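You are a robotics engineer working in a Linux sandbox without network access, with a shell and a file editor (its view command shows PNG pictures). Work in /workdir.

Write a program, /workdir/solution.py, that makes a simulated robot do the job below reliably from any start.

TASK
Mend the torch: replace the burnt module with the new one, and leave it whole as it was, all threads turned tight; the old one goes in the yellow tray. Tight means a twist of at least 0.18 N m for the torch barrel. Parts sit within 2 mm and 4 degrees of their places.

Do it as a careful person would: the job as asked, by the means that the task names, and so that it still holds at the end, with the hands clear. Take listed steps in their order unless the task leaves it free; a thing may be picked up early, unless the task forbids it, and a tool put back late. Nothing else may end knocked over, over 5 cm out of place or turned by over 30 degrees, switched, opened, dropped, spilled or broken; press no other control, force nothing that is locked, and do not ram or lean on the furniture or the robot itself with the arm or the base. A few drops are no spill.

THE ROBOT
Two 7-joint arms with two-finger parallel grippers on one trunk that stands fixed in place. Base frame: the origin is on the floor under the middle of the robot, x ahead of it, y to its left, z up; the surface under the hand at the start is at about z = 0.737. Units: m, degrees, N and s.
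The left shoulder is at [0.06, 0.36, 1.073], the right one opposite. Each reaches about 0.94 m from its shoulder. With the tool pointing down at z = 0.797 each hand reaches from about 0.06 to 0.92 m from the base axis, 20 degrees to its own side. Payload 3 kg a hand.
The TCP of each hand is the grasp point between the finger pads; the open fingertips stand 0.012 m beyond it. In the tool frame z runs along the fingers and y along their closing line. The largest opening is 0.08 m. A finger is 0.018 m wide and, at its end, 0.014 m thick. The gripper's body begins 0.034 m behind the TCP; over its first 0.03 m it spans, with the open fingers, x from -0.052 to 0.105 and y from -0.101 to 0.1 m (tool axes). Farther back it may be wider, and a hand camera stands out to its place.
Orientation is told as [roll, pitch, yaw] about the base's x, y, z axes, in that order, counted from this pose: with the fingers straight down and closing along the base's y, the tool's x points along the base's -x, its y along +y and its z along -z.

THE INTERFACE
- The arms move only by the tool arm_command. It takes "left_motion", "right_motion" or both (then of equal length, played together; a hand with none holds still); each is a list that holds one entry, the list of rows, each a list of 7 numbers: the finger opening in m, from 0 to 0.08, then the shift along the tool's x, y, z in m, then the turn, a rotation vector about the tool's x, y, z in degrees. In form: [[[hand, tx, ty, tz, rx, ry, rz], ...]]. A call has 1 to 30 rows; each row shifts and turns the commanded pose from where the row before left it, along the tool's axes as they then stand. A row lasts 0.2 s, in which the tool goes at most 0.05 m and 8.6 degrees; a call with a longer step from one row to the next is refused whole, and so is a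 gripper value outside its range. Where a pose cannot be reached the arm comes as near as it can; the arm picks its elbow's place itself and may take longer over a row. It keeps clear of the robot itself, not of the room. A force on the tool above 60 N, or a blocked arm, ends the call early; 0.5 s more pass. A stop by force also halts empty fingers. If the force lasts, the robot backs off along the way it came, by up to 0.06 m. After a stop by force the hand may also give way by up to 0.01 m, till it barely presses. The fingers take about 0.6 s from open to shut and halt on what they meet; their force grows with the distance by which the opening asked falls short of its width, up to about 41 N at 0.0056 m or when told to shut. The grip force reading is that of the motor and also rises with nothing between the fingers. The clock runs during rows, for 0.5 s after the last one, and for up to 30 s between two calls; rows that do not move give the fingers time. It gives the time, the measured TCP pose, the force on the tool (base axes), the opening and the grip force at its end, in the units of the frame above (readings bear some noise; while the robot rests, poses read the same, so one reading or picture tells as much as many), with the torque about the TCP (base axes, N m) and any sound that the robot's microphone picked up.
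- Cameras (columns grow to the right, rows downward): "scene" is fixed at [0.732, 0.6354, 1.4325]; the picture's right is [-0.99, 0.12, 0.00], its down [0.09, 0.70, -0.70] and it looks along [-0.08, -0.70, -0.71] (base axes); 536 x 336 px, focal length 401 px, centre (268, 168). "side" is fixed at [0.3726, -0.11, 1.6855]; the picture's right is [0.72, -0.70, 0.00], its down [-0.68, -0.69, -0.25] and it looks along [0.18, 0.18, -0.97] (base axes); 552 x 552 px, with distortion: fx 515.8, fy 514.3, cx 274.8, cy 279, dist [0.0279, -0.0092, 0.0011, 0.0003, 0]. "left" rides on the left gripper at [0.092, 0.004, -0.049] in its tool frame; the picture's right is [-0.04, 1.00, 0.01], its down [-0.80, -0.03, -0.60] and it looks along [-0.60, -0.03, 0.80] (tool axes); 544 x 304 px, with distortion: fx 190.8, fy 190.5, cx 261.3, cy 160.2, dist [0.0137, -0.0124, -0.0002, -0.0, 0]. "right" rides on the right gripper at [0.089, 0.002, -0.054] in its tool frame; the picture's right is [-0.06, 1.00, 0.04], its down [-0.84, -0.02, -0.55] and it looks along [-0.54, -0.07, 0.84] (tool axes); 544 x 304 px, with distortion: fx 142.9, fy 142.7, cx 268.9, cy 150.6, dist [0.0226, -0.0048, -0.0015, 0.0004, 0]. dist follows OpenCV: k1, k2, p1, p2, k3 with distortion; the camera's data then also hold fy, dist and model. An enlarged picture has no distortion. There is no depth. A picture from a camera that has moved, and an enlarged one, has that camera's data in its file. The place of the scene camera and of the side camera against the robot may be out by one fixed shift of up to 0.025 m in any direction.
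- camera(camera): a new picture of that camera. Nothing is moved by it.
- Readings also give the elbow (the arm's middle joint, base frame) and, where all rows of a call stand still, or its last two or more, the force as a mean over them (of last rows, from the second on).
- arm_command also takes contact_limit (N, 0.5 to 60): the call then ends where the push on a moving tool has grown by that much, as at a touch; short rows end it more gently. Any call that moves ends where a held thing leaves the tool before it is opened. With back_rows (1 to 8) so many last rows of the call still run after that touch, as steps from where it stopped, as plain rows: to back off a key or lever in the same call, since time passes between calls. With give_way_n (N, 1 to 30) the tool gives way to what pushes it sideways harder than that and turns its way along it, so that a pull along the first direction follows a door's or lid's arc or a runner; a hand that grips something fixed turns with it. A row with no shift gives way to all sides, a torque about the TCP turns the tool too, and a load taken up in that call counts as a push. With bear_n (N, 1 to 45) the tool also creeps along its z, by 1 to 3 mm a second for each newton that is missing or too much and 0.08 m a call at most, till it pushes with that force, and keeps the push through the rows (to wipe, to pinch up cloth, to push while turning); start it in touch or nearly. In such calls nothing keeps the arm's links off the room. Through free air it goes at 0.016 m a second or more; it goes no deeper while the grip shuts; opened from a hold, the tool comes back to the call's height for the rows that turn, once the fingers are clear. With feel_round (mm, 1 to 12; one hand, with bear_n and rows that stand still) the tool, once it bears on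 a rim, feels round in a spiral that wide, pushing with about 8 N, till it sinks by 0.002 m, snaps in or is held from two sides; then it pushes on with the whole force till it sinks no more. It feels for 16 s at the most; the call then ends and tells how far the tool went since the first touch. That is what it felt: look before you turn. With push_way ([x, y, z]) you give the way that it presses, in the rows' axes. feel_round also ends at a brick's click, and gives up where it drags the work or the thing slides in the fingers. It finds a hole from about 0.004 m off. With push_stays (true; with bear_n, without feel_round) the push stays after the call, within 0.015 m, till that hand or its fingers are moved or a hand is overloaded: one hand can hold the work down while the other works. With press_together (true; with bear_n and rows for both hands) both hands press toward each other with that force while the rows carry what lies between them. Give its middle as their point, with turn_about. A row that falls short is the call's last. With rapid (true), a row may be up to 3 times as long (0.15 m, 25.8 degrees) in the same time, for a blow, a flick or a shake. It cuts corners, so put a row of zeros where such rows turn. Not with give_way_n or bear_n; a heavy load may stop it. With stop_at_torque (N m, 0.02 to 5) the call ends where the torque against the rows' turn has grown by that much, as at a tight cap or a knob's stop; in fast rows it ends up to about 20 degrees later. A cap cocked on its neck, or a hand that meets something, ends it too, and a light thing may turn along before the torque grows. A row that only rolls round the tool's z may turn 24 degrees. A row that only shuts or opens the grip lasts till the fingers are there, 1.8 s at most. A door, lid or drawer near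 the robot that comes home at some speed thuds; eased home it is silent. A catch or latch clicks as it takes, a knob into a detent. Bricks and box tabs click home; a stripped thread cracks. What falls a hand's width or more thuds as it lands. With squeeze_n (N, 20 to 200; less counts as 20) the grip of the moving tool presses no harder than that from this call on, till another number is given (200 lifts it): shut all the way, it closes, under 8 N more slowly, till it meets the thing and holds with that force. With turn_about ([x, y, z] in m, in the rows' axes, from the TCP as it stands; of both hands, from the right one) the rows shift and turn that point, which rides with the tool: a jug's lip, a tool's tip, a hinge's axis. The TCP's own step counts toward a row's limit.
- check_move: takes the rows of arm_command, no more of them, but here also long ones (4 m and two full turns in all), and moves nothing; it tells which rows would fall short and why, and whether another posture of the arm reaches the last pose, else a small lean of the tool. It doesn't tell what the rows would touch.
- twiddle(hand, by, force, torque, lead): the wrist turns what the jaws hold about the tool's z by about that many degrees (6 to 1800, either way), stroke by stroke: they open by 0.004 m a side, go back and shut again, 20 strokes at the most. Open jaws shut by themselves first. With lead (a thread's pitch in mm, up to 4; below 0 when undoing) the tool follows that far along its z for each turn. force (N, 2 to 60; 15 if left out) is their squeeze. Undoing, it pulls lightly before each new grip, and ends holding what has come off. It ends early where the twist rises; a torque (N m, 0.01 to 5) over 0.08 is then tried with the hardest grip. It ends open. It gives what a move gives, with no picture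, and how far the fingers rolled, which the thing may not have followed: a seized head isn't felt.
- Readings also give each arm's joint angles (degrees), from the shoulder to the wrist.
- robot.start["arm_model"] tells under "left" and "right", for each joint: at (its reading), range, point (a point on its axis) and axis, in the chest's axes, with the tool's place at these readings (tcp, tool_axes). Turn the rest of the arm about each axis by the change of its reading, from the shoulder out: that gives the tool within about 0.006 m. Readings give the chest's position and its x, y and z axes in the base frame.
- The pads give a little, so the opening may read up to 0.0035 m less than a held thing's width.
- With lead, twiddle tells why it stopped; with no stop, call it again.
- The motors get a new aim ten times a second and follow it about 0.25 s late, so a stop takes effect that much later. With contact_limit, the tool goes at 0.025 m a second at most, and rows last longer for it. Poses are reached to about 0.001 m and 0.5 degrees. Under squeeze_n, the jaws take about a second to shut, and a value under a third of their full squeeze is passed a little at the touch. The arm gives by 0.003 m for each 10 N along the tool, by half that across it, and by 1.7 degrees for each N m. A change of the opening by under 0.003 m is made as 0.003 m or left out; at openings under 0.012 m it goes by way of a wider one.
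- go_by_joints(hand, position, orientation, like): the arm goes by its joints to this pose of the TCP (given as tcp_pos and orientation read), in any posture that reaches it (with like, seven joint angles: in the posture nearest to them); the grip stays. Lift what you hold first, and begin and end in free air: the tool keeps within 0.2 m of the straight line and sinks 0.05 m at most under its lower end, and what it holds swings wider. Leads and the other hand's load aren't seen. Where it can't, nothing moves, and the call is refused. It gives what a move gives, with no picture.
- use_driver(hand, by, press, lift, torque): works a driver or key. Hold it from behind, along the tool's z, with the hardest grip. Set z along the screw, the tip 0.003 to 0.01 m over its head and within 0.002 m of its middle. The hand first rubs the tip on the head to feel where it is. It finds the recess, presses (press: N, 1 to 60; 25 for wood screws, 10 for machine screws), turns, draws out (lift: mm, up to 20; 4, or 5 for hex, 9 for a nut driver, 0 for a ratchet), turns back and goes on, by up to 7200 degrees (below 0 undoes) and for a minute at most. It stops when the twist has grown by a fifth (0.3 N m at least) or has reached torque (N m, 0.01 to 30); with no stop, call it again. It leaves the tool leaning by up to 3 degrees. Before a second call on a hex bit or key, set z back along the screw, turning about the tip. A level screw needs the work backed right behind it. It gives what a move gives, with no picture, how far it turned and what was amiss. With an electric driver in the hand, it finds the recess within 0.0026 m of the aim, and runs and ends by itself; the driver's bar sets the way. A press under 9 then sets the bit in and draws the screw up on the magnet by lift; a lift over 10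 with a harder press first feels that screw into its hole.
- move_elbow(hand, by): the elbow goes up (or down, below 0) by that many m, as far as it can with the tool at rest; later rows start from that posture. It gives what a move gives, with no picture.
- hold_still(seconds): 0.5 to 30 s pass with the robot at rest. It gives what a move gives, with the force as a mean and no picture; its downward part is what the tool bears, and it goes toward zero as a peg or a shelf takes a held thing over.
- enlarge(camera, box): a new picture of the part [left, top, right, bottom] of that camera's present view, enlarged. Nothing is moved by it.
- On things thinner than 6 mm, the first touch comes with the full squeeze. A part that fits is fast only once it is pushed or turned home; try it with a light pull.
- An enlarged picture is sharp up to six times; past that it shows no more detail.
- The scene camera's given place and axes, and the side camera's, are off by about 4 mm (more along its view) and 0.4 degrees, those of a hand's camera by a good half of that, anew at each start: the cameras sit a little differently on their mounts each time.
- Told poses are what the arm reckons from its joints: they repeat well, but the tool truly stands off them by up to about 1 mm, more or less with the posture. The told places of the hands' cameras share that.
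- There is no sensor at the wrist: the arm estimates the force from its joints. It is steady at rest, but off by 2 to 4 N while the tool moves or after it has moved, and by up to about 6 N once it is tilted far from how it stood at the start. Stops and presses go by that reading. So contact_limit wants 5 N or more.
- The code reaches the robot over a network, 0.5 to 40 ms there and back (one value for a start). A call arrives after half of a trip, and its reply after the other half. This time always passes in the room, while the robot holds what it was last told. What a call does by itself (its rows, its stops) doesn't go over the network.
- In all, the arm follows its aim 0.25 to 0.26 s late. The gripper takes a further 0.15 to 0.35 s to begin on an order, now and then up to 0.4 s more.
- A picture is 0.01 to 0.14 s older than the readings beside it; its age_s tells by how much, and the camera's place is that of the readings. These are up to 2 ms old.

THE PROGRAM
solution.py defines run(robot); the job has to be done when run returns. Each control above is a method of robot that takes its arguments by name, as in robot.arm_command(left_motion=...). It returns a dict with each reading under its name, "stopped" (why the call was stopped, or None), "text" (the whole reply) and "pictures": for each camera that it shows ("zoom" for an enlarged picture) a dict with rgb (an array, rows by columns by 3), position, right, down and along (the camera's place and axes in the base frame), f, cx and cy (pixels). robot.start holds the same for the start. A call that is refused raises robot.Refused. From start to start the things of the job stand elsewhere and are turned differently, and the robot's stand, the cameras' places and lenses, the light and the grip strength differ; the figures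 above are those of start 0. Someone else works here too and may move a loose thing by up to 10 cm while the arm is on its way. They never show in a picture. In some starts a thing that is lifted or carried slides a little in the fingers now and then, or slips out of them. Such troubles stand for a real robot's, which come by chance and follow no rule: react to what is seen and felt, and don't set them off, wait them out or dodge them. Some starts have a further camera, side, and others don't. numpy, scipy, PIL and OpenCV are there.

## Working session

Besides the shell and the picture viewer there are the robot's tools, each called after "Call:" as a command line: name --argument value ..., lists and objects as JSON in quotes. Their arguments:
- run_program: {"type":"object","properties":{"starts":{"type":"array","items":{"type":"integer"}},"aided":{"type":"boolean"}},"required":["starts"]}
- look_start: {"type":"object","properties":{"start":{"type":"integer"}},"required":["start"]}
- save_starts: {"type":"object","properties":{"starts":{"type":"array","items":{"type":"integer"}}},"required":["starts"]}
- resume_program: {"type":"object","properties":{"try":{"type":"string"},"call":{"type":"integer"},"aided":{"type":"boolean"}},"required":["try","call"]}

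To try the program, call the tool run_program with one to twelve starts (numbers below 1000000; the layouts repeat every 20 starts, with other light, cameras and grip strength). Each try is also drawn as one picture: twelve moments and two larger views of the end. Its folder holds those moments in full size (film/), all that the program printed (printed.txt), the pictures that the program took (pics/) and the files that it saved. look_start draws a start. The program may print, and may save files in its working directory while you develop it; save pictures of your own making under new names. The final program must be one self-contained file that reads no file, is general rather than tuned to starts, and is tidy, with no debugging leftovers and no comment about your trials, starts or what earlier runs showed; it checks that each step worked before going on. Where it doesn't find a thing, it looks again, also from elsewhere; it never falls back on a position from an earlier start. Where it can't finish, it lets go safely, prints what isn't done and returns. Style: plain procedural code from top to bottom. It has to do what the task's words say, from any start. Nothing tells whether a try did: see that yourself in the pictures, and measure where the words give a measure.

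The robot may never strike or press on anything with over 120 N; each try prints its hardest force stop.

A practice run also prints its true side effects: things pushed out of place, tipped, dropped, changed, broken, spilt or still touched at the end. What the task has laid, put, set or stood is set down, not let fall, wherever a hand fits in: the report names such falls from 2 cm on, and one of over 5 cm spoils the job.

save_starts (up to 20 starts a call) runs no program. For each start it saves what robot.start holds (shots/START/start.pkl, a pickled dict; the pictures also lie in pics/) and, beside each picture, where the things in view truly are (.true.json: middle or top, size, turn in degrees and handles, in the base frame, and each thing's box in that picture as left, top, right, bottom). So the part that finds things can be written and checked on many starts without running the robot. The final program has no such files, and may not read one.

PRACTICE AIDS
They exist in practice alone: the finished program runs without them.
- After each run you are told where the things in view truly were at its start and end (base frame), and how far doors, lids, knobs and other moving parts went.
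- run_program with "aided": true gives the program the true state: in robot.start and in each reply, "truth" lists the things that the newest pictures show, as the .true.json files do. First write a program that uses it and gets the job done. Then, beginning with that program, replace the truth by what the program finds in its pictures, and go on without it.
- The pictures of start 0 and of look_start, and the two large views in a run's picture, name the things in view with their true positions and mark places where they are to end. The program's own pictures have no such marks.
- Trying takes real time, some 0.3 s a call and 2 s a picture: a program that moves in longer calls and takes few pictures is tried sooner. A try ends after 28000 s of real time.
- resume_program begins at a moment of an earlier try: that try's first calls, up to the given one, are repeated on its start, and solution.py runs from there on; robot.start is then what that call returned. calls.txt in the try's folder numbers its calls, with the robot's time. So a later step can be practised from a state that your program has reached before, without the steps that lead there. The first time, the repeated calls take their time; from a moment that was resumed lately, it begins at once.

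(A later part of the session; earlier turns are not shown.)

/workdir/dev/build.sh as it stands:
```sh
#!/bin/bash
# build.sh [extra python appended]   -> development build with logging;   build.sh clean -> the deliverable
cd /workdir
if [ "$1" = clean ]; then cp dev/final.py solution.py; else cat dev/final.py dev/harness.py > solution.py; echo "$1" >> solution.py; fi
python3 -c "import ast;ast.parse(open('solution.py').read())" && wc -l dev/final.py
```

```bash
cd /workdir && sed -n 800,1100p dev/final.py; cat dev/sumlog.sh
```

```text
def release():
    """Opens the fingers and draws them back. Gives the pose in which the part was left."""
    part, W["held"] = W["held"] and carried(pose()), None
    grip(W["reading"]["left_grip_width"] + 0.014)
    move([pose() - [*(0.035 * tool_axes(pose())[:, 2]), 0, 0, 0]], 0.01)
    return part


def leave():
    """Lets go of the held part and finds how it stands."""
    part = release()
    PARTS[part["kind"]] = part
    fit = examine(part)
    if fit["support"] < 0.8 * SURE:
        raise RuntimeError(f"the {part['kind']} did not stay where it was put")
    PARTS[part["kind"]] = fit


def free_spot():
    """A bare place near the torch, well off other things, and a yaw at which to set the held part there."""
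    kind = W["held"]["kind"]
    places = lattice(np.array([*W["seat"][:2], W["table"]]), [0.19, 0.29, 0], 0.02)
    room = look_up(CELL * ndimage.distance_transform_edt(W["bare"] & (ground() == 0)), places)
    places, room = places[room > size(kind, "radius") + 0.012], room[room > size(kind, "radius") + 0.012]
    if not len(places):
        raise RuntimeError(f"there is no room for the {kind}")
    merits = 15 * np.minimum(room, 0.07) - 2 * apart(places, W["seat"]) - apart(places, pose())
    merits -= 10 * np.maximum(np.abs(apart(places, W["shoulder"]) - 0.56) - 0.17, 0)
    for other in (W["tray"], *PARTS.values()):
        merits += 8 * np.minimum(apart(places, other["centre"]), 0.13) * (apart(other["centre"], W["seat"]) > 0.03)
    offsets = np.array([holding_pose(np.zeros(3), yaw) for yaw in YAWS])
    poses = (np.pad(places, ((0, 0), (0, 3)))[:, None] + offsets).reshape(-1, 6)
    turning = np.abs(YAWS + 100) / 50 if offsets[0, 4] > 25 else np.abs(YAWS - WORK_YAW) / 1000
    goal = best_pose(poses, (merits[:, None] - turning).ravel(), kind)
    return np.array([*carried(goal)["centre"][:2], W["table"]]), goal[5]


def set_aside():
    place, yaw = free_spot()
    if lower(place, yaw) > 0.008:
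        W["bare"] &= apart(GRID, place) > 0.04
        raise RuntimeError("something lies on the place that was free")
    leave()


def stand_up(kind, least=0.92):
    """Sets a fallen part down again and again, each time more upright."""
    for _ in range(5):
        if PARTS[kind]["axis"][2] > least:
            return
        pick(kind)
        set_aside()
    raise RuntimeError(f"the {kind} could not be stood up")


def set_down_anyhow():
    """Sets down what may still be in the fingers, however it sits there."""
    if W["held"]:
        grip(0)
        if W["reading"]["left_grip_width"] > 0.005:
            travel(holding_pose(*free_spot()))
            move([pose() - (pose()[2] - W["table"] - 0.01) * RISE], 0.003, contact_limit=6)


def attempt(step, *arguments):
    """Runs a step, and tells whether it went through."""
    try:
        step(*arguments)
    except (RuntimeError, W["robot"].Refused) as trouble:
        print("Trouble:", trouble)
        return False
    return True


# ---------------------------------------------------------------- the job

def case_follows():
    """Lifts the gripped barrel a little, and tells whether the front of the case rose with it."""
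    lift = 0.008
    front = lattice(W["seat"] + np.array([-0.028, 0, -0.016]) * W["scale"], [0, 0.015, 0.008], 0.0007)

    def tint(view, points):
        colours = cv2.remap(np.float32(view["rgb"]), np.float32(project(view, points)[None]), None, cv2.INTER_LINEAR)[0]
        redness = colours[:, 0] - colours[:, 1]
        return unit(redness - redness.mean())

    before, start = tint(picture(front.mean(0), 0.03), front), pose()
    move([start + lift * RISE], 0.002)
    view = picture(front.mean(0), 0.03)
    return before @ tint(view, front + (pose() - start)[:3]) > max(0.5, before @ tint(view, front))


def take_barrel(goal, yaw):
    """Takes a fresh grip on the barrel, true to its axis, with the hand at this yaw."""
    goal = np.array([*goal[:5], yaw])
    grip(2 * size("barrel", "radius") + 0.014)
    move([goal])
    settle(goal)
    shut_on("barrel")


def roll_to(yaw, **options):
    return command([[0, 0, 0, 0, 0, 0, (pose()[5] - yaw) / 10]] * 10, **options)


def unscrew():
    """Turns the barrel until it lifts off without the case, and ends holding it.

    A barrel that has fallen on its thread catches there until it is turned in a little."""
    grip_height = (SHAPES["barrel"]["hold"] + 3) / 1000
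    goal = reach_for("barrel", np.array([*PARTS["barrel"]["centre"], 0, 0, WORK_YAW]) + grip_height * RISE)
    for strokes in (8 if W["screwed"] else 0, 0, 4, 0, 4):
        for stroke in range(strokes):
            take_barrel(goal, -130)
            if roll_to(15, stop_at_torque=0.6 if stroke else 2):
                break
        if not strokes:
            take_barrel(goal, -45)
            roll_to(-135, stop_at_torque=TWIST)
            roll_to(15, stop_at_torque=0.6)
        W["screwed"] = False
        lift_off = at_home("barrel")["centre"][2] + 0.006 * W["scale"]
        held = in_tool(dict(PARTS["barrel"], centre=np.maximum(PARTS["barrel"]["centre"], [-9, -9, lift_off])))
        if not case_follows():
            W["held"] = held
            del PARTS["barrel"]
            return check_hold()
        move([pose() + (goal - pose()) * RISE], 0.002, contact_limit=10)
    raise RuntimeError("the barrel does not come off")


def in_tray(part):
    beyond = beyond_rim(part["centre"][:2] - W["tray"]["centre"], W["tray"]["yaw"])
    return beyond < -0.01 and part["centre"][2] < W["table"] + 0.025


def discard():
    """Sets the held burnt module in the tray, which may have been moved since it was seen."""
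    for height in (0.08, 0.08, 0.2, 0.08, 0.08):
        place, yaw = np.array([*W["tray"]["centre"], W["table"] + 0.004]), W["tray"]["yaw"]
        skews = np.array([-20, 0, 20] * 2)
        yaws = yaw + skews + np.repeat([0, -180 if yaw > -30 else 180], 3)
        poses = np.array([holding_pose(place, option, (0, 0)) for option in yaws])
        goal = best_pose(poses, -np.abs(skews) / 200 - np.abs(yaws + 45) ** 2 / 40000, "burnt module")
        travel(goal + height * RISE)
        tray = find_tray([picture(place, 0.2)])
        W["tray"] = tray or W["tray"]
        if tray and apart(tray["centre"], place) < 0.012:
            if lower(place, goal[5], (0, 0)) > 0.008:
                break
            leave()
            if in_tray(PARTS["burnt module"]):
                return
            break
    raise RuntimeError("the burnt module did not get into the tray")


def seated(kind):
    miss = PARTS[kind]["centre"] - at_home(kind)["centre"]
    return np.linalg.norm(miss[:2]) < 0.0035 and abs(miss[2]) < 0.002 and PARTS[kind]["axis"][2] > np.cos(np.radians(4))


def insert(kind, below):
    """Lowers the held part to its place over the one below; the barrel only as far as its thread."""
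    place = np.array([*below["centre"][:2], at_home(kind)["centre"][2] + size(kind, "foot")])
    goal = best_pose(np.array([holding_pose(place, yaw) for yaw in YAWS]), -np.abs(YAWS - WORK_YAW) / 200, kind)
    for nudge in ((0, 0, 0), (0.0012, 0, 0), (-0.0012, 0, 0), (0, 0.0012, 0), (0, -0.0012, 0)):
        high = lower(place + nudge, goal[5])
        if kind == "new module" and 0.003 < high < 0.012:
            high -= pose()[2]
            command([[0] * 7] * 3, bear_n=8, feel_round=4)
            high += pose()[2]
        if high < (0.012 if kind == "barrel" else 0.002):
            return
    raise RuntimeError(f"the {kind} does not go into its place")


def tighten():
    """Screws the barrel down until the twist is met twice over, the second time at once."""
    W.update(held=None, screwed=True)
    PARTS["barrel"] = at_home("barrel")
    goal = np.array([*PARTS["barrel"]["centre"], 0, 0, WORK_YAW]) + 0.018 * RISE
    take_barrel(goal + 0.004 * RISE, WORK_YAW)
    for _ in range(5):
        reply = W["reading"] = W["robot"].twiddle(hand="left", by=1500, force=25, lead=2, torque=TWIST)
        W["opening"] = min(0.08, reply["left_grip_width"])
        move([goal])
        if "rose to the torque" in (reply["stopped"] or "") and abs(reply["fingers rolled"]) < 20:
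            release()
            PARTS["barrel"] = examine(PARTS["barrel"])
            if seated("barrel"):
                return
            break
    raise RuntimeError("the barrel did not screw down tight")


def inner_parts():
    return ["new module", *(["optics"] if "optics" in PARTS else ["reflector", "lens"])]


def in_the_way(kind):
    """Whether a part is too near to the seat or, being the tall barrel, to another loose part."""
    places = [W["seat"], *(PARTS[other]["centre"] for other in inner_parts() if kind == "barrel")]
    return apart(np.array(places), PARTS[kind]["centre"]).min() < 3.1 * size(kind, "radius")


def mend():
    """Does whatever is still to do, as the parts now lie."""
    inner, done = inner_parts(), 0
    while done < len(inner) and seated(inner[done]):
        done += 1
    if on_axis(PARTS["barrel"]):
        unscrew()
        set_aside()
    for kind in sorted(["barrel", *inner[done:]], key=lambda name: -PARTS[name]["centre"][2]):
        if in_the_way(kind):
            pick(kind)
            set_aside()
    to_set_down = not W["discarded"] and len(W["failed_grips"]) < 3
    if to_set_down or not in_tray(PARTS["burnt module"]):
        stand_up("burnt module", -0.5)
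        pick("burnt module")
        discard()
        W["discarded"] = True
    if not done:
        seat = examine(at_home("seat"))
        if seat["support"] < 0.6 * SURE:
            raise RuntimeError("the seat is not clear")
        W["seat"] = seat["centre"]
    for k, kind in list(enumerate(inner))[done:]:
        stand_up(kind)
        pick(kind)
        insert(kind, PARTS[inner[k - 1]] if k else at_home("seat"))
        leave()
        if not seated(kind):
            raise RuntimeError(f"the {kind} does not sit right")
    stand_up("barrel")
    pick("barrel")
    insert("barrel", at_home("seat"))
    tighten()


def report_undone():
    print("Not done: the torch is not closed tight over the new module.")
    for kind in inner_parts():
        if kind not in PARTS or not seated(kind):
            print(f"Not done: the {kind} was not seen in its place.")
    if not (W["tray"] and "burnt module" in PARTS and in_tray(PARTS["burnt module"])):
        print("Not done: the burnt module was not seen in the tray.")


def make_ready(robot):
    """Notes where the left shoulder is, and how the left camera sits on its hand."""
    start = robot.start
    PARTS.clear()
    W.update(robot=robot, reading=start, opening=0.08, held=None, screwed=True, seat=None, tray=None,
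             discarded=False, failed_grips=[], table=ROUGH_TABLE, scale=1.0, mount_error=np.zeros(6),
             shoulder=np.add(start["chest position"], start["arm_model"]["left"]["point"][0]))
    camera, here = start["pictures"]["left"], pose()
    W["camera"] = dict(camera, position=(camera["position"] - here[:3]) @ tool_axes(here),
                       **{way: camera[way] @ tool_axes(here) for way in ("right", "down", "along")})


def park_right_arm():
    rise(0.34, "right")
    move([[0.36, -0.56, 1.12, 0, 0, -20]], 0.04, "right")


def look_and_mend():
    if W["seat"] is None:
        gauge_torch()
    look_round()
    mend()


def run(robot):
    make_ready(robot)
    attempt(park_right_arm)
    for _ in range(10):
        if attempt(look_and_mend):
            print("The torch is mended and the burnt module is in the tray.")
            break
        attempt(set_down_anyhow)
        attempt(release)
    else:
        report_undone()
    attempt(rise, 0.34)
#!/bin/bash
# sumlog.sh RUN -> troubles per start
for d in /workdir/runs/$1_start*; do echo "== $(basename $d) elbows $(grep -c ' elbow ' $d/log.txt)"; grep "PRINT\|STAGED\|SOUND\|Traceback\|Error" $d/log.txt | cut -c1-${2:-130}; done
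```

```bash
cd /workdir && dev/build.sh && cat dev/harness.py && tail -5 solution.py
```

```text
1086 dev/final.py


# ================= development harness (not part of the final program)
import pickle as _pk, time as _tm, traceback as _tb, io as _io, contextlib as _cx
_H = dict(T={}, n=0, calls=0, clock=0, picks=0, armed=None, log=None)
_NAME = {'barrel':'torch barrel','optics':'torch reflector','reflector':'torch reflector','lens':'torch lens','new module':'new module','burnt module':'burnt module','seat':'torch case'}
def _log(*a): print(f"{_H['calls']:4d} {_H['clock']:6.1f} p{_H['n']:03d}", *a, file=_H['log'], flush=True)
def _r(x, k=1000, d=1): return str(np.round(np.array(x) * k, d).tolist()).replace(', ', ' ')
class _Robot:
    def __init__(s, r): s.r = r; s.start = r.start; s.Refused = r.Refused; s.note(r.start)
    def note(s, r):
        _H['clock'] = r.get('clock', _H['clock'])
        T = r.get('truth') or []
        for o in (T['things'] if isinstance(T, dict) else T):
            if o['name'] == 'leaflet' and abs(o['centre'][1] - .08) > .25: continue
            _H['T'][o['name']] = {**_H['T'].get(o['name'], {}), **o}
    def __getattr__(s, name):
        def call(**kw):
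            if name == 'arm_command' and _H['armed'] is not None and W['held'] and 'left_motion' in kw:
                rows = kw['left_motion'][0]; d = np.cumsum([np.linalg.norm(r[1:4]) for r in rows])
                if d[-1] >= _H['armed']:
                    k = int(np.argmax(d >= _H['armed'])); _H['armed'] = None; w = min(.08, W['reading']['left_grip_width'] + .008)
                    rows = rows[:k] + [[w] + r[1:] for r in rows[k:k + 3]]
                    _H['calls'] += 1; r = s.r.arm_command(**dict(kw, left_motion=[rows])); s.note(r); _log('STAGED DROP', W['held']['kind'], r['left_tcp_pos'])
                    return dict(r, stopped='staged: the held thing left the tool', left_grip_width=w)
                _H['armed'] -= d[-1]
            _H['calls'] += 1; r = getattr(s.r, name)(**kw); s.note(r)
            if name == 'enlarge':
                _H['n'] += 1; z = dict(r['pictures']['zoom']); r['pictures']['zoom']['n'] = _H['n']
                z.update(png=cv2.imencode('.png', z.pop('rgb'))[1], n=_H['n'], truth=dict(_H['T']), pose=pose(), W={k: W.get(k) for k in ('scale','mount_error','seat','table','held','tray')})
                _pk.dump(z, open(f"p{_H['n']:03d}.pkl", 'wb'))
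            if name == 'move_elbow': _log('elbow', r['left_joint angles'], r['stopped'])
            if name == 'twiddle': _log('twiddle', r['fingers rolled'], r['strokes'], r['stopped'], r['left_orientation'])
            if name == 'check_move' and 'every row' not in r['text']: _H['unreach'] = _H.get('unreach', 0) + 1
            if name == 'arm_command' and r['stopped'] and kw.get('contact_limit') != 6: _log('STOP', r['stopped'][:75], r['left_tcp_pos'], r['left_orientation'], r['left_wrist_force'])
            if name == 'arm_command' and 'feel_round' in kw: _log('FEEL', r['stopped'])
            for k, v in r.items():
                if 'sound' in k or 'heard' in k: _log('SOUND', k, v)
            return r
        return call
def _fit(f):
    o = _H['T'].get(_NAME[f['kind']]); t = f"{f['kind']} sup {f.get('support', 0):.2f} at {_r(f['centre'] - [0, 0, W['table']])} tilt {np.degrees(np.arccos(np.clip(f['axis'][2], -1, 1))):.1f}"
    if W.get('seat') is not None and apart(f['centre'], W['seat']) < .01: t += f" home {_r(f['centre'] - at_home(f['kind'])['centre'])}"
    return t + (f" | err {_r(f['centre'] - o['centre'])} true tilt {o.get('tilt')}" if o else '')
def _wrap(name, after):
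    f = globals()[name]
    def g(*a, **k):
        t = _tm.process_time(); r = f(*a, **k); m = after(r, *a, **k)
        if m is not None: _log(name, m, f'({_tm.process_time() - t:.0f}s)' if _tm.process_time() - t > 3 else '')
        return r
    globals()[name] = g
def _took(r, *a):
    _H['picks'] += 1
    for n, d in _DROPS(_H['rng']):
        if n == _H['picks']: _H['armed'] = d
_wrap('measure', lambda r, kind, views, c, axes, *a, **k: f"v{len(views)} a{len(axes)} {'HELD ' if W['held'] else ''}" + _fit(r))
_wrap('sweep', lambda r, kind, views, c, axes, *a: f"{kind} {len(c)}x{len(axes)} " + ' '.join(f"{_r(p[0] - [0, 0, W['table']], d=0)}:{p[2]:.2f}" for p in r) if len(views) > 3 else None)
_wrap('gauge_torch', lambda r: f"scale {W['scale']:.3f} table {W['table']:.4f} true {_H['T'].get('new module', {}).get('foot_top_z')} seat {_r(W['seat'])} mount {_r(W['mount_error'])}")
_wrap('find_tray', lambda r, v: f"{r} true {[_H['T'].get('yellow tray', {}).get(k) for k in ('centre', 'yaw')]}")
_wrap('best_pose', lambda r, p, m, kind: f"{kind} {_r(r[:3] - [0, 0, W['table']], d=0)} {_r(r[3:], 1, 0)} unreach {_H.get('unreach', 0)}")
_wrap('lower', lambda r, *a: f"high {r * 1000:.1f} F {W['reading']['left_wrist_force']}")
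_wrap('shut_on', lambda r, kind: None if kind == 'barrel' and pose()[5] < -90 else f"{kind} dw {(W['reading']['left_grip_width'] - 2 * size(kind, 'radius')) * 1000:.1f}")
_wrap('check_hold', lambda r: f"in hand {_r(W['held']['centre'])} lean {lean(W['held']['axis']):.1f}")
_wrap('case_follows', lambda r: r)
def _roll(r, *a, **k):
    F = W['reading']['left_wrist_force']; b, c = _H['T'].get('torch barrel', {}), _H['T'].get('torch case', {})
    return f"{a} stop {r} F {np.hypot(*F[:2]):.0f} {F[2]:.0f} M {W['reading']['left_moment'][2]} B {b.get('yaw')} {b.get('tilt')} C {c.get('tilt')}"
_wrap('roll_to', _roll)
_wrap('move', lambda r, g, *a, **k: f"carry top {(max(p[2] for p in g) - W['table']) * 1000:.0f} end {(g[-1][2] - W['table']) * 1000:.0f}" if W['held'] and len(g) > 2 else None)
_wrap('look_round', lambda r: _pk.dump(dict(heights=W['heights'], bare=W['bare'], ground=ground(), parts=PARTS, truth=_H['T']), open(f"map{_H['n']:03d}.pkl", 'wb')) or list(PARTS))
_wrap('pick', _took); _wrap('unscrew', _took)
_run = run
def run(robot):
    _H['log'] = open('log.txt', 'w'); rb = _Robot(robot); seed = int(abs(sum(robot.start['left_joint angles'] + robot.start['left_tcp_pos'])) * 1e4 + robot.start['pictures']['left']['f'] * 100)
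    _H['rng'] = seed; out = print
    globals()['print'] = lambda *a, **k: out(*a, **k) if k else (_log('PRINT', *a), out(*[str(x)[:70] for x in a]))
    try: _run(rb)
    except Exception: _log(_tb.format_exc()); out(_tb.format_exc()[-300:])
    _log('END', {n: (o.get('centre'), o.get('tilt')) for n, o in _H['T'].items() if n in _NAME.values()})
def _DROPS(seed): return []
    try: _run(rb)
    except Exception: _log(_tb.format_exc()); out(_tb.format_exc()[-300:])
    _log('END', {n: (o.get('centre'), o.get('tilt')) for n, o in _H['T'].items() if n in _NAME.values()})
def _DROPS(seed): return []
```

Call:
run_program --starts '[43,45,46,47,48,49,50,51]' --aided true

```text
start 43: the program ran to its end; ended at 522 s after 323 calls; force stops 0; side effects: none; picture: runs/033_start43/film.png
truly, at the start (base frame, m): new module middle [0.508, -0.08, 0.748], turned 92.0 degrees; torch reflector middle [0.516, 0.059, 0.809], turned -90.0 degrees; torch lens middle [0.516, 0.059, 0.826], turned -90.0 degrees; torch barrel middle [0.516, 0.059, 0.805], turned -90.0 degrees; burnt module middle [0.516, 0.059, 0.791], turned -90.0 degrees; yellow tray top [0.41, 0.055, 0.738], turned 113.0 degrees; tumbler middle [0.515, 0.282, 0.78], turned -13.0 degrees; tea jar middle [0.752, -0.348, 0.785], turned -133.0 degrees; leaflet middle [0.701, 0.019, 0.867], turned -98.0 degrees; red lock peg middle [0.443, 0.426, 0.755], turned -90.0 degrees; flat brown box lid flap middle [0.504, -0.328, 0.736], turned to 0.0 degrees (shut 90.0, open 0.0); torch case middle [0.516, 0.059, 0.763], turned -90.0 degrees; flat brown box right lid wing middle [0.612, -0.419, 0.736], turned to 0.0 degrees (shut 90.0, open 0.0); flat brown box lid middle [0.504, -0.422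, 0.736], turned to 0.0 degrees (shut 90.0, open 0.0); leaflet middle [0.715, 0.622, 0.867], turned -79.0 degrees; flat brown box right back ear middle [0.621, -0.521, 0.736], turned to 0.0 degrees (shut 90.0, open 0.0)
truly, at the end (base frame, m): new module middle [0.516, 0.059, 0.791], turned 76.0 degrees; torch reflector middle [0.516, 0.059, 0.809], turned -80.0 degrees; torch lens middle [0.515, 0.06, 0.826], turned -80.0 degrees; torch barrel middle [0.516, 0.059, 0.805], turned 34.0 degrees; burnt module middle [0.406, 0.054, 0.751], turned -72.0 degrees; yellow tray top [0.41, 0.055, 0.738], turned 113.0 degrees; torch case middle [0.516, 0.059, 0.763], turned -89.0 degrees; leaflet middle [0.701, 0.019, 0.867], turned -98.0 degrees; yellow tray middle [0.41, 0.055, 0.744], turned 113.0 degrees; tumbler middle [0.515, 0.282, 0.78], turned -13.0 degrees; flat brown box left back ear middle [0.386, -0.52, 0.736], turned to 0.0 degrees (shut 90.0, open 0.0); flat brown box left side middle [0.385, -0.622, 0.736], turned to 0.0 degrees (shut 90.0, open 0.0); flat brown box left lid wing middle [0.396, -0.418, 0.736], turned to 0.0 degrees (shut 90.0, open 0.0); flat brown box back wall middle [0.504, -0.52, 0.736], turned to -0.0 degrees (shut 90.0, open 0.0); flat brown box middle [0.503, -0.623, 0.736], turned 0.0 degrees; flat brown box left front ear middle [0.385, -0.728, 0.736], turned to -0.0 degrees (shut 90.0, open 0.0)
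truly, parts that move: flat brown box lid flap turns from 90 (shut) to 0 (open) degrees: 0 at the start, 0 to 0 on the way, 0 at the end; flat brown box right lid wing turns from 90 (shut) to 0 (open) degrees: 0 at the start, 0 to 0 on the way, 0 at the end; flat brown box lid turns from 90 (shut) to 0 (open) degrees: 0 at the start, 0 to 0 on the way, 0 at the end; flat brown box right back ear turns from 90 (shut) to 0 (open) degrees: 0 at the start, 0 to 0 on the way, 0 at the end; flat brown box left back ear turns from 90 (shut) to 0 (open) degrees: 0 at the start, 0 to 0 on the way, 0 at the end; flat brown box left side turns from 90 (shut) to 0 (open) degrees: 0 at the start, 0 to 0 on the way, 0 at the end; flat brown box left lid wing turns from 90 (shut) to 0 (open) degrees: 0 at the start, 0 to 0 on the way, 0 at the end; flat brown box back wall turns from 90 (shut) to 0 (open) degrees: -0 at the start, -0 to -0 on the way, -0 at the end
The torch is mended and the burnt module is in the tray.

start 45: the program ran to its end; ended at 508 s after 311 calls; force stops 0; side effects: none; picture: runs/033_start45/film.png
truly, at the start (base frame, m): new module middle [0.388, 0.141, 0.76], turned -121.0 degrees; torch reflector middle [0.493, 0.186, 0.824], turned -86.0 degrees; torch lens middle [0.493, 0.186, 0.84], turned -86.0 degrees; torch barrel middle [0.493, 0.186, 0.819], turned -86.0 degrees; burnt module middle [0.493, 0.186, 0.805], turned -86.0 degrees; yellow tray top [0.492, -0.012, 0.75], turned -113.0 degrees; tumbler middle [0.416, 0.406, 0.792], turned -42.0 degrees; yellow tray middle [0.492, -0.012, 0.757], turned -113.0 degrees; torch case middle [0.493, 0.186, 0.775], turned -86.0 degrees; wire middle [0.391, 0.572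, 0.841], turned to 0.0 degrees (shut 0.0, open 80.0); leaflet middle [0.722, 0.184, 0.879], turned -77.0 degrees; wire middle [0.392, 0.572, 0.816], turned to 0.0 degrees (shut 0.0, open 80.0); flat brown box lid flap middle [0.507, -0.2, 0.748], turned to 0.0 degrees (shut 90.0, open 0.0); wire middle [0.389, 0.601, 0.841], turned to 0.0 degrees (shut 0.0, open 80.0); red lock peg middle [0.396, 0.543, 0.768], turned -86.0 degrees; tumbler middle [0.68, -0.216, 0.792], turned -152.0 degrees
truly, at the end (base frame, m): new module middle [0.493, 0.187, 0.805], turned -175.0 degrees; torch reflector middle [0.492, 0.187, 0.824], turned -87.0 degrees; torch lens middle [0.493, 0.186, 0.84], turned -87.0 degrees; torch barrel middle [0.493, 0.187, 0.819], turned 35.0 degrees; burnt module middle [0.495, -0.016, 0.764], turned -110.0 degrees; yellow tray top [0.492, -0.012, 0.75], turned -113.0 degrees; torch case middle [0.493, 0.187, 0.775], turned -86.0 degrees; leaflet middle [0.722, 0.184, 0.879], turned -77.0 degrees; flat brown box left front ear middle [0.415, -0.607, 0.748], turned to -0.0 degrees (shut 90.0, open 0.0); flat brown box left side middle [0.408, -0.502, 0.748], turned to 0.0 degrees (shut 90.0, open 0.0); tumbler middle [0.416, 0.406, 0.792], turned -42.0 degrees; yellow tray middle [0.492, -0.012, 0.757], turned -113.0 degrees; flat brown box left back ear middle [0.402, -0.4, 0.748], turned to 0.0 degrees (shut 90.0, open 0.0); flat brown box front wall middle [0.532, -0.598, 0.748], turned to -0.0 degrees (shut 90.0, open 0.0); flat brown box middle [0.526, -0.495, 0.748], turned 4.0 degrees; flat brown box wall top middle [0.534, -0.623, 0.748], turned to -0.0 degrees (shut 90.0, open 0.0)
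truly, parts that move: wire turns from 0 (shut) to 80 (open) degrees: 0 at the start, 0 to 0 on the way, 0 at the end; wire turns from 0 (shut) to 80 (open) degrees: 0 at the start, 0 to 0 on the way, 0 at the end; flat brown box lid flap turns from 90 (shut) to 0 (open) degrees: 0 at the start, 0 to 0 on the way, 0 at the end; wire turns from 0 (shut) to 80 (open) degrees: 0 at the start, 0 to 0 on the way, 0 at the end; wire turns from 0 (shut) to 80 (open) degrees: 0 at the start, 0 to 0 on the way, 0 at the end; wire turns from 0 (shut) to 80 (open) degrees: 0 at the start, 0 to 0 on the way, 0 at the end; flat brown box left front ear turns from 90 (shut) to 0 (open) degrees: -0 at the start, -0 to -0 on the way, -0 at the end; flat brown box left side turns from 90 (shut) to 0 (open) degrees: 0 at the start, 0 to 0 on the way, 0 at the end
The torch is mended and the burnt module is in the tray.

start 46: the program ran to its end; ended at 587 s after 384 calls; force stops 0; side effects: none; picture: runs/033_start46/film.png
truly, at the start (base frame, m): new module middle [0.47, -0.047, 0.744], turned 2.0 degrees; torch reflector middle [0.519, 0.051, 0.803], turned -84.0 degrees; torch lens middle [0.519, 0.051, 0.819], turned -84.0 degrees; torch barrel middle [0.519, 0.051, 0.799], turned -84.0 degrees; yellow tray top [0.402, -0.124, 0.734], turned 11.0 degrees; tumbler middle [0.594, -0.246, 0.776], turned -55.0 degrees; yellow tray middle [0.402, -0.124, 0.741], turned 11.0 degrees; flat brown box lid flap middle [0.548, -0.335, 0.732], turned to 0.0 degrees (shut 90.0, open 0.0); torch case middle [0.519, 0.051, 0.758], turned -84.0 degrees; flat brown box lid middle [0.557, -0.428, 0.732], turned to 0.0 degrees (shut 90.0, open 0.0); flat brown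 box left lid wing middle [0.449, -0.436, 0.732], turned to 0.0 degrees (shut 90.0, open 0.0); red lock peg middle [0.408, 0.414, 0.75], turned -84.0 degrees; leaflet middle [0.744, 0.026, 0.863], turned -72.0 degrees; flat brown box right lid wing middle [0.665, -0.415, 0.732], turned to 0.0 degrees (shut 90.0, open 0.0); flat brown box back wall middle [0.567, -0.526, 0.732], turned to -0.0 degrees (shut 90.0, open 0.0)
truly, at the end (base frame, m): new module middle [0.519, 0.051, 0.785], turned 96.0 degrees; torch reflector middle [0.52, 0.051, 0.803], turned -84.0 degrees; torch lens middle [0.52, 0.051, 0.819], turned -83.0 degrees; torch barrel middle [0.52, 0.051, 0.799], turned 90.0 degrees; burnt module middle [0.406, -0.124, 0.747], turned -176.0 degrees; yellow tray top [0.402, -0.124, 0.734], turned 11.0 degrees; torch case middle [0.52, 0.051, 0.758], turned -83.0 degrees; leaflet middle [0.744, 0.026, 0.863], turned -72.0 degrees; yellow tray middle [0.402, -0.124, 0.741], turned 11.0 degrees; flat brown box left back ear middle [0.45, -0.538, 0.732], turned to 0.0 degrees (shut 90.0, open 0.0); flat brown box left side middle [0.46, -0.64, 0.732], turned to 0.0 degrees (shut 90.0, open 0.0); flat brown box left lid wing middle [0.449, -0.436, 0.732], turned to 0.0 degrees (shut 90.0, open 0.0); tumbler middle [0.594, -0.246, 0.776], turned -55.0 degrees; flat brown box back wall middle [0.567, -0.526, 0.732], turned to -0.0 degrees (shut 90.0, open 0.0); flat brown box left front ear middle [0.47, -0.745, 0.732], turned to -0.0 degrees (shut 90.0, open 0.0); flat brown box middle [0.577, -0.628, 0.732], turned 6.0 degrees
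truly, parts that move: flat brown box lid flap turns from 90 (shut) to 0 (open) degrees: 0 at the start, 0 to 0 on the way, 0 at the end; flat brown box lid turns from 90 (shut) to 0 (open) degrees: 0 at the start, 0 to 0 on the way, 0 at the end; flat brown box left lid wing turns from 90 (shut) to 0 (open) degrees: 0 at the start, 0 to 0 on the way, 0 at the end; flat brown box right lid wing turns from 90 (shut) to 0 (open) degrees: 0 at the start, 0 to 0 on the way, 0 at the end; flat brown box back wall turns from 90 (shut) to 0 (open) degrees: -0 at the start, -0 to -0 on the way, -0 at the end; flat brown box left back ear turns from 90 (shut) to 0 (open) degrees: 0 at the start, 0 to 0 on the way, 0 at the end; flat brown box left side turns from 90 (shut) to 0 (open) degrees: 0 at the start, 0 to 0 on the way, 0 at the end; flat brown box left front ear turns from 90 (shut) to 0 (open) degrees: -0 at the start, -0 to -0 on the way, -0 at the end
Trouble: stopped in row 6 (left hand): the held thing left the tool; the comman
The torch is mended and the burnt module is in the tray.

start 47: the program ran to its end; ended at 2094 s after 1206 calls; force stops 0; side effects: none; picture: runs/033_start47/film.png
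truly, at the start (base frame, m): new module middle [0.644, -0.107, 0.762], turned 35.0 degrees; torch reflector middle [0.684, 0.092, 0.829], turned -97.0 degrees; torch lens middle [0.684, 0.091, 0.847], turned -97.0 degrees; torch barrel middle [0.684, 0.091, 0.824], turned -97.0 degrees; yellow tray top [0.554, -0.093, 0.751], turned 86.0 degrees; tumbler middle [0.558, 0.177, 0.793], turned 6.0 degrees; yellow tray middle [0.554, -0.093, 0.758], turned 86.0 degrees; torch case middle [0.684, 0.091, 0.778], turned -97.0 degrees; flat brown box lid flap middle [0.629, -0.292, 0.748], turned to 0.0 degrees (shut 90.0, open 0.0); wire middle [0.652, 0.491, 0.838], turned to 0.0 degrees (shut 0.0, open 80.0); flat brown box left lid wing middle [0.511, -0.369, 0.748], turned to 0.0 degrees (shut 90.0, open 0.0); red lock peg middle [0.652, 0.463, 0.768], turned -97.0 degrees; wire middle [0.655, 0.519, 0.838], turned to 0.0 degrees (shut 0.0, open 80.0); flat brown box lid middle [0.619, -0.385, 0.748], turned to 0.0 degrees (shut 90.0, open 0.0); thick yellow wire middle [0.654, 0.491, 0.777], turned -97.0 degrees; wire middle [0.659, 0.546, 0.838], turned to 0.0 degrees (shut 0.0, open 80.0)
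truly, at the end (base frame, m): new module middle [0.644, -0.107, 0.762], turned 35.0 degrees; torch reflector middle [0.661, 0.08, 0.826], turned -90.0 degrees; torch lens middle [0.569, -0.014, 0.756], turned -161.0 degrees; torch barrel middle [0.684, 0.252, 0.779], turned 9.0 degrees; burnt module middle [0.677, 0.088, 0.814], turned -83.0 degrees; yellow tray top [0.554, -0.093, 0.751], turned 86.0 degrees; torch case middle [0.683, 0.091, 0.778], turned -97.0 degrees; leaflet middle [0.851, 0.03, 0.879], turned -91.0 degrees; tumbler middle [0.558, 0.177, 0.793], turned 6.0 degrees; yellow tray middle [0.554, -0.093, 0.758], turned 86.0 degrees; flat brown box left side middle [0.478, -0.571, 0.748], turned to 0.0 degrees (shut 90.0, open 0.0); flat brown box left front ear middle [0.466, -0.676, 0.748], turned to -0.0 degrees (shut 90.0, open 0.0); flat brown box left back ear middle [0.49, -0.469, 0.748], turned to 0.0 degrees (shut 90.0, open 0.0); flat brown box middle [0.595, -0.584, 0.748], turned -7.0 degrees; flat brown box left lid wing middle [0.511, -0.369, 0.748], turned to 0.0 degrees (shut 90.0, open 0.0)
truly, parts that move: flat brown box lid flap turns from 90 (shut) to 0 (open) degrees: 0 at the start, 0 to 0 on the way, 0 at the end; wire turns from 0 (shut) to 80 (open) degrees: 0 at the start, 0 to 0 on the way, 0 at the end; flat brown box left lid wing turns from 90 (shut) to 0 (open) degrees: 0 at the start, 0 to 0 on the way, 0 at the end; wire turns from 0 (shut) to 80 (open) degrees: 0 at the start, 0 to 0 on the way, 0 at the end; flat brown box lid turns from 90 (shut) to 0 (open) degrees: 0 at the start, 0 to 0 on the way, 0 at the end; wire turns from 0 (shut) to 80 (open) degrees: 0 at the start, 0 to 0 on the way, 0 at the end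; flat brown box left side turns from 90 (shut) to 0 (open) degrees: 0 at the start, 0 to 0 on the way, 0 at the end; flat brown box left front ear turns from 90 (shut) to 0 (open) degrees: -0 at the start, -0 to -0 on the way, -0 at the end
Trouble: something lies on the place that was free
Trouble: stopped in row 10 (left hand): the held thing left the tool; the comma
Trouble: the burnt module was not found
Trouble: the burnt module was not found
Trouble: the burnt module was not found
Trouble: the burnt module was not found
Trouble: the burnt module was not found
Trouble: the burnt module was not found
Trouble: the burnt module was not found
Trouble: the burnt module was not found
Trouble: the burnt module was not found
Not done: the torch is not closed tight over the new module.
Not done: the new module was not seen in its place.
Not done: the reflector was not seen in its place.
Not done: the lens was not seen in its place.
Not done: the burnt module was not seen in the tray.

start 48: the program ran to its end; ended at 506 s after 323 calls; force stops 0; side effects: none; picture: runs/033_start48/film.png
truly, at the start (base frame, m): new module middle [0.431, -0.017, 0.76], turned 180.0 degrees; torch reflector middle [0.442, 0.073, 0.823], turned -89.0 degrees; torch lens middle [0.442, 0.073, 0.84], turned -89.0 degrees; torch barrel middle [0.442, 0.073, 0.819], turned -89.0 degrees; burnt module middle [0.442, 0.073, 0.804], turned -89.0 degrees; yellow tray top [0.327, -0.07, 0.751], turned -44.0 degrees; tumbler middle [0.612, -0.284, 0.793], turned -13.0 degrees; flat brown box lid flap middle [0.438, -0.314, 0.748], turned to 0.0 degrees (shut 90.0, open 0.0); flat brown box right lid wing middle [0.547, -0.404, 0.748], turned to 0.0 degrees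 (shut 90.0, open 0.0); leaflet middle [0.709, 0.043, 0.879], turned -92.0 degrees; torch case middle [0.442, 0.073, 0.776], turned -89.0 degrees; yellow tray middle [0.327, -0.07, 0.757], turned -44.0 degrees; flat brown box lid middle [0.439, -0.408, 0.748], turned to 0.0 degrees (shut 90.0, open 0.0); wire middle [0.365, 0.464, 0.839], turned to -0.0 degrees (shut 0.0, open 80.0); wire middle [0.364, 0.464, 0.815], turned to -0.0 degrees (shut 0.0, open 80.0); wire middle [0.364, 0.493, 0.839], turned to -0.0 degrees (shut 0.0, open 80.0)
truly, at the end (base frame, m): new module middle [0.443, 0.072, 0.804], turned -105.0 degrees; torch reflector middle [0.442, 0.072, 0.823], turned -80.0 degrees; torch lens middle [0.442, 0.071, 0.84], turned -80.0 degrees; torch barrel middle [0.442, 0.073, 0.819], turned 33.0 degrees; burnt module middle [0.325, -0.07, 0.764], turned -7.0 degrees; yellow tray top [0.327, -0.07, 0.751], turned -44.0 degrees; torch case middle [0.442, 0.073, 0.776], turned -88.0 degrees; leaflet middle [0.709, 0.043, 0.879], turned -92.0 degrees; flat brown box left side middle [0.323, -0.611, 0.748], turned to 0.0 degrees (shut 90.0, open 0.0); flat brown box left back ear middle [0.322, -0.508, 0.748], turned to 0.0 degrees (shut 90.0, open 0.0); yellow tray middle [0.327, -0.07, 0.757], turned -44.0 degrees; flat brown box middle [0.442, -0.609, 0.748], turned 1.0 degrees; flat brown box back wall middle [0.44, -0.506, 0.748], turned to -0.0 degrees (shut 90.0, open 0.0); flat brown box left lid wing middle [0.33, -0.406, 0.748], turned to 0.0 degrees (shut 90.0, open 0.0); flat brown box left front ear middle [0.325, -0.716, 0.748], turned to -0.0 degrees (shut 90.0, open 0.0); flat brown box lid middle [0.439, -0.408, 0.748], turned to 0.0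 degrees (shut 90.0, open 0.0)
truly, parts that move: flat brown box lid flap turns from 90 (shut) to 0 (open) degrees: 0 at the start, 0 to 0 on the way, 0 at the end; flat brown box right lid wing turns from 90 (shut) to 0 (open) degrees: 0 at the start, 0 to 0 on the way, 0 at the end; flat brown box lid turns from 90 (shut) to 0 (open) degrees: 0 at the start, 0 to 0 on the way, 0 at the end; wire turns from 0 (shut) to 80 (open) degrees: -0 at the start, -0 to -0 on the way, -0 at the end; wire turns from 0 (shut) to 80 (open) degrees: -0 at the start, -0 to -0 on the way, -0 at the end; wire turns from 0 (shut) to 80 (open) degrees: -0 at the start, -0 to -0 on the way, -0 at the end; wire turns from 0 (shut) to 80 (open) degrees: -0 at the start, -0 to -0 on the way, -0 at the end; flat brown box back wall turns from 90 (shut) to 0 (open) degrees: -0 at the start, -0 to -0 on the way, -0 at the end
The torch is mended and the burnt module is in the tray.

start 49: the program ran to its end; ended at 502 s after 312 calls; force stops 0; side effects: none; picture: runs/033_start49/film.png
truly, at the start (base frame, m): new module middle [0.493, 0.013, 0.746], turned -25.0 degrees; torch reflector middle [0.583, 0.087, 0.814], turned -85.0 degrees; torch lens middle [0.583, 0.087, 0.832], turned -85.0 degrees; torch barrel middle [0.583, 0.087, 0.811], turned 176.0 degrees; burnt module middle [0.583, 0.087, 0.794], turned -85.0 degrees; yellow tray top [0.565, -0.095, 0.735], turned 48.0 degrees; wire middle [0.476, 0.502, 0.814], turned to -0.0 degrees (shut 0.0, open 80.0); wire middle [0.474, 0.527, 0.814], turned to -0.0 degrees (shut 0.0, open 80.0); yellow tray middle [0.565, -0.095, 0.743], turned 48.0 degrees; wire middle [0.472, 0.553, 0.814],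 turned to -0.0 degrees (shut 0.0, open 80.0); red lock peg middle [0.478, 0.452, 0.75], turned -85.0 degrees; wire middle [0.47, 0.578, 0.814], turned to -0.0 degrees (shut 0.0, open 80.0); torch case middle [0.583, 0.087, 0.763], turned -85.0 degrees; flat brown box lid flap middle [0.605, -0.299, 0.733], turned to 0.0 degrees (shut 90.0, open 0.0); tumbler middle [0.732, -0.24, 0.777], turned -34.0 degrees; flat brown box left lid wing middle [0.505, -0.398, 0.733], turned to 0.0 degrees (shut 90.0, open 0.0)
truly, at the end (base frame, m): new module middle [0.583, 0.087, 0.794], turned -60.0 degrees; torch reflector middle [0.583, 0.088, 0.814], turned -83.0 degrees; torch lens middle [0.583, 0.088, 0.832], turned -83.0 degrees; torch barrel middle [0.583, 0.087, 0.81], turned -39.0 degrees; burnt module middle [0.565, -0.095, 0.75], turned -108.0 degrees; yellow tray top [0.565, -0.095, 0.735], turned 48.0 degrees; torch case middle [0.583, 0.087, 0.763], turned -84.0 degrees; leaflet middle [0.788, 0.124, 0.864], turned -93.0 degrees; yellow tray middle [0.565, -0.095, 0.743], turned 48.0 degrees; flat brown box left back ear middle [0.504, -0.5, 0.733], turned to 0.0 degrees (shut 90.0, open 0.0); flat brown box left side middle [0.512, -0.603, 0.733], turned to 0.0 degrees (shut 90.0, open 0.0); flat brown box left lid wing middle [0.505, -0.398, 0.733], turned to 0.0 degrees (shut 90.0, open 0.0); flat brown box left front ear middle [0.521, -0.708, 0.733], turned to -0.0 degrees (shut 90.0, open 0.0)
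truly, parts that move: wire turns from 0 (shut) to 80 (open) degrees: -0 at the start, -0 to -0 on the way, -0 at the end; wire turns from 0 (shut) to 80 (open) degrees: -0 at the start, -0 to -0 on the way, -0 at the end; wire turns from 0 (shut) to 80 (open) degrees: -0 at the start, -0 to -0 on the way, -0 at the end; wire turns from 0 (shut) to 80 (open) degrees: -0 at the start, -0 to -0 on the way, -0 at the end; flat brown box lid flap turns from 90 (shut) to 0 (open) degrees: 0 at the start, 0 to 0 on the way, 0 at the end; flat brown box left lid wing turns from 90 (shut) to 0 (open) degrees: 0 at the start, 0 to 0 on the way, 0 at the end; flat brown box left back ear turns from 90 (shut) to 0 (open) degrees: 0 at the start, 0 to 0 on the way, 0 at the end; flat brown box left side turns from 90 (shut) to 0 (open) degrees: 0 at the start, 0 to 0 on the way, 0 at the end
The torch is mended and the burnt module is in the tray.

start 50: the program ran to its end; ended at 625 s after 352 calls; force stops 0; side effects: none; picture: runs/033_start50/film.png
truly, at the start (base frame, m): new module middle [0.567, 0.014, 0.754], turned -46.0 degrees; torch reflector middle [0.505, 0.154, 0.821], turned -84.0 degrees; torch lens middle [0.505, 0.154, 0.839], turned -84.0 degrees; torch barrel middle [0.505, 0.154, 0.816], turned -84.0 degrees; yellow tray top [0.403, 0.05, 0.743], turned 27.0 degrees; tea jar middle [0.576, -0.152, 0.79], turned -15.0 degrees; tumbler middle [0.475, 0.347, 0.785], turned -75.0 degrees; leaflet middle [0.737, 0.077, 0.872], turned -76.0 degrees; flat brown box lid flap middle [0.535, -0.232, 0.74], turned to 0.0 degrees (shut 90.0, open 0.0); flat brown box right lid wing middle [0.653, -0.311, 0.74], turned to 0.0 degrees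 (shut 90.0, open 0.0); wire middle [0.391, 0.54, 0.825], turned to -0.0 degrees (shut 0.0, open 80.0); flat brown box lid middle [0.545, -0.325, 0.74], turned to 0.0 degrees (shut 90.0, open 0.0); torch case middle [0.505, 0.154, 0.77], turned -84.0 degrees; wire middle [0.388, 0.566, 0.825], turned to -0.0 degrees (shut 0.0, open 80.0); wire middle [0.391, 0.54, 0.802], turned to 0.0 degrees (shut 0.0, open 80.0); wire middle [0.388, 0.566, 0.802], turned to 0.0 degrees (shut 0.0, open 80.0)
truly, at the end (base frame, m): new module middle [0.505, 0.153, 0.801], turned -59.0 degrees; torch reflector middle [0.505, 0.153, 0.821], turned -98.0 degrees; torch lens middle [0.505, 0.153, 0.839], turned -98.0 degrees; torch barrel middle [0.505, 0.154, 0.816], turned 84.0 degrees; burnt module middle [0.399, 0.05, 0.758], turned -148.0 degrees; yellow tray top [0.403, 0.05, 0.743], turned 27.0 degrees; torch case middle [0.505, 0.154, 0.77], turned -83.0 degrees; leaflet middle [0.737, 0.077, 0.872], turned -76.0 degrees; yellow tray middle [0.403, 0.05, 0.75], turned 27.0 degrees; tumbler middle [0.475, 0.347, 0.785], turned -75.0 degrees; flat brown box left side middle [0.449, -0.537, 0.74], turned to 0.0 degrees (shut 90.0, open 0.0); flat brown box left front ear middle [0.46, -0.642, 0.74], turned to -0.0 degrees (shut 90.0, open 0.0); flat brown box left back ear middle [0.438, -0.435, 0.74], turned to 0.0 degrees (shut 90.0, open 0.0); tea jar middle [0.576, -0.152, 0.79], turned -15.0 degrees; flat brown box middle [0.566, -0.525, 0.74], turned 6.0 degrees; flat brown box front wall middle [0.577, -0.628, 0.74], turned to -0.0 degrees (shut 90.0, open 0.0)
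truly, parts that move: flat brown box lid flap turns from 90 (shut) to 0 (open) degrees: 0 at the start, 0 to 0 on the way, 0 at the end; flat brown box right lid wing turns from 90 (shut) to 0 (open) degrees: 0 at the start, 0 to 0 on the way, 0 at the end; wire turns from 0 (shut) to 80 (open) degrees: -0 at the start, -0 to -0 on the way, -0 at the end; flat brown box lid turns from 90 (shut) to 0 (open) degrees: 0 at the start, 0 to 0 on the way, 0 at the end; wire turns from 0 (shut) to 80 (open) degrees: -0 at the start, -0 to -0 on the way, -0 at the end; wire turns from 0 (shut) to 80 (open) degrees: 0 at the start, 0 to 0 on the way, 0 at the end; wire turns from 0 (shut) to 80 (open) degrees: 0 at the start, 0 to 0 on the way, 0 at the end; wire turns from 0 (shut) to 80 (open) degrees: -0 at the start, -0 to -0 on the way, -0 at the end
The torch is mended and the burnt module is in the tray.

start 51: the program ran to its end; ended at 504 s after 298 calls; force stops 0; side effects: none; picture: runs/033_start51/film.png
truly, at the start (base frame, m): new module middle [0.464, 0.003, 0.746], turned -26.0 degrees; torch reflector middle [0.516, 0.079, 0.815], turned -84.0 degrees; torch lens middle [0.516, 0.079, 0.833], turned -84.0 degrees; torch barrel middle [0.516, 0.079, 0.81], turned -84.0 degrees; burnt module middle [0.516, 0.079, 0.794], turned -84.0 degrees; yellow tray top [0.381, -0.042, 0.735], turned 106.0 degrees; flat brown box lid flap middle [0.548, -0.307, 0.732], turned to 0.0 degrees (shut 90.0, open 0.0); wire middle [0.402, 0.46, 0.826], turned to -0.0 degrees (shut 0.0, open 80.0); wire middle [0.399, 0.489, 0.826], turned to -0.0 degrees (shut 0.0, open 80.0); flat brown box lid middle [0.558, -0.4, 0.732], turned to 0.0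 degrees (shut 90.0, open 0.0); flat brown box right lid wing middle [0.666, -0.385, 0.732], turned to 0.0 degrees (shut 90.0, open 0.0); wire middle [0.396, 0.518, 0.826], turned to -0.0 degrees (shut 0.0, open 80.0); green vacuum flask middle [0.868, -0.279, 0.846], turned 108.0 degrees; flat brown box left lid wing middle [0.45, -0.409, 0.732], turned to 0.0 degrees (shut 90.0, open 0.0); yellow tray middle [0.381, -0.042, 0.743], turned 106.0 degrees; red lock peg middle [0.403, 0.431, 0.753], turned -84.0 degrees
truly, at the end (base frame, m): new module middle [0.517, 0.078, 0.794], turned -67.0 degrees; torch reflector middle [0.516, 0.078, 0.815], turned -98.0 degrees; torch lens middle [0.516, 0.078, 0.833], turned -98.0 degrees; torch barrel middle [0.516, 0.079, 0.81], turned -49.0 degrees; burnt module middle [0.386, -0.045, 0.75], turned -61.0 degrees; yellow tray top [0.381, -0.042, 0.735], turned 106.0 degrees; torch case middle [0.516, 0.079, 0.763], turned -83.0 degrees; leaflet middle [0.7, 0.119, 0.863], turned -88.0 degrees; yellow tray middle [0.381, -0.042, 0.743], turned 106.0 degrees; flat brown box left back ear middle [0.452, -0.511, 0.732], turned to 0.0 degrees (shut 90.0, open 0.0); flat brown box left side middle [0.463, -0.613, 0.732], turned to 0.0 degrees (shut 90.0, open 0.0); flat brown box left lid wing middle [0.45, -0.409, 0.732], turned to 0.0 degrees (shut 90.0, open 0.0); flat brown box left front ear middle [0.474, -0.717, 0.732], turned to -0.0 degrees (shut 90.0, open 0.0); flat brown box back wall middle [0.569, -0.497, 0.732], turned to -0.0 degrees (shut 90.0, open 0.0); flat brown box middle [0.58, -0.6, 0.732], turned 6.0 degrees
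truly, parts that move: flat brown box lid flap turns from 90 (shut) to 0 (open) degrees: 0 at the start, 0 to 0 on the way, 0 at the end; wire turns from 0 (shut) to 80 (open) degrees: -0 at the start, -0 to -0 on the way, -0 at the end; wire turns from 0 (shut) to 80 (open) degrees: -0 at the start, -0 to -0 on the way, -0 at the end; flat brown box lid turns from 90 (shut) to 0 (open) degrees: 0 at the start, 0 to 0 on the way, 0 at the end; flat brown box right lid wing turns from 90 (shut) to 0 (open) degrees: 0 at the start, 0 to 0 on the way, 0 at the end; wire turns from 0 (shut) to 80 (open) degrees: -0 at the start, -0 to -0 on the way, -0 at the end; flat brown box left lid wing turns from 90 (shut) to 0 (open) degrees: 0 at the start, 0 to 0 on the way, 0 at the end; wire turns from 0 (shut) to 80 (open) degrees: -0 at the start, -0 to -0 on the way, -0 at the end
The torch is mended and the burnt module is in the tray.
```

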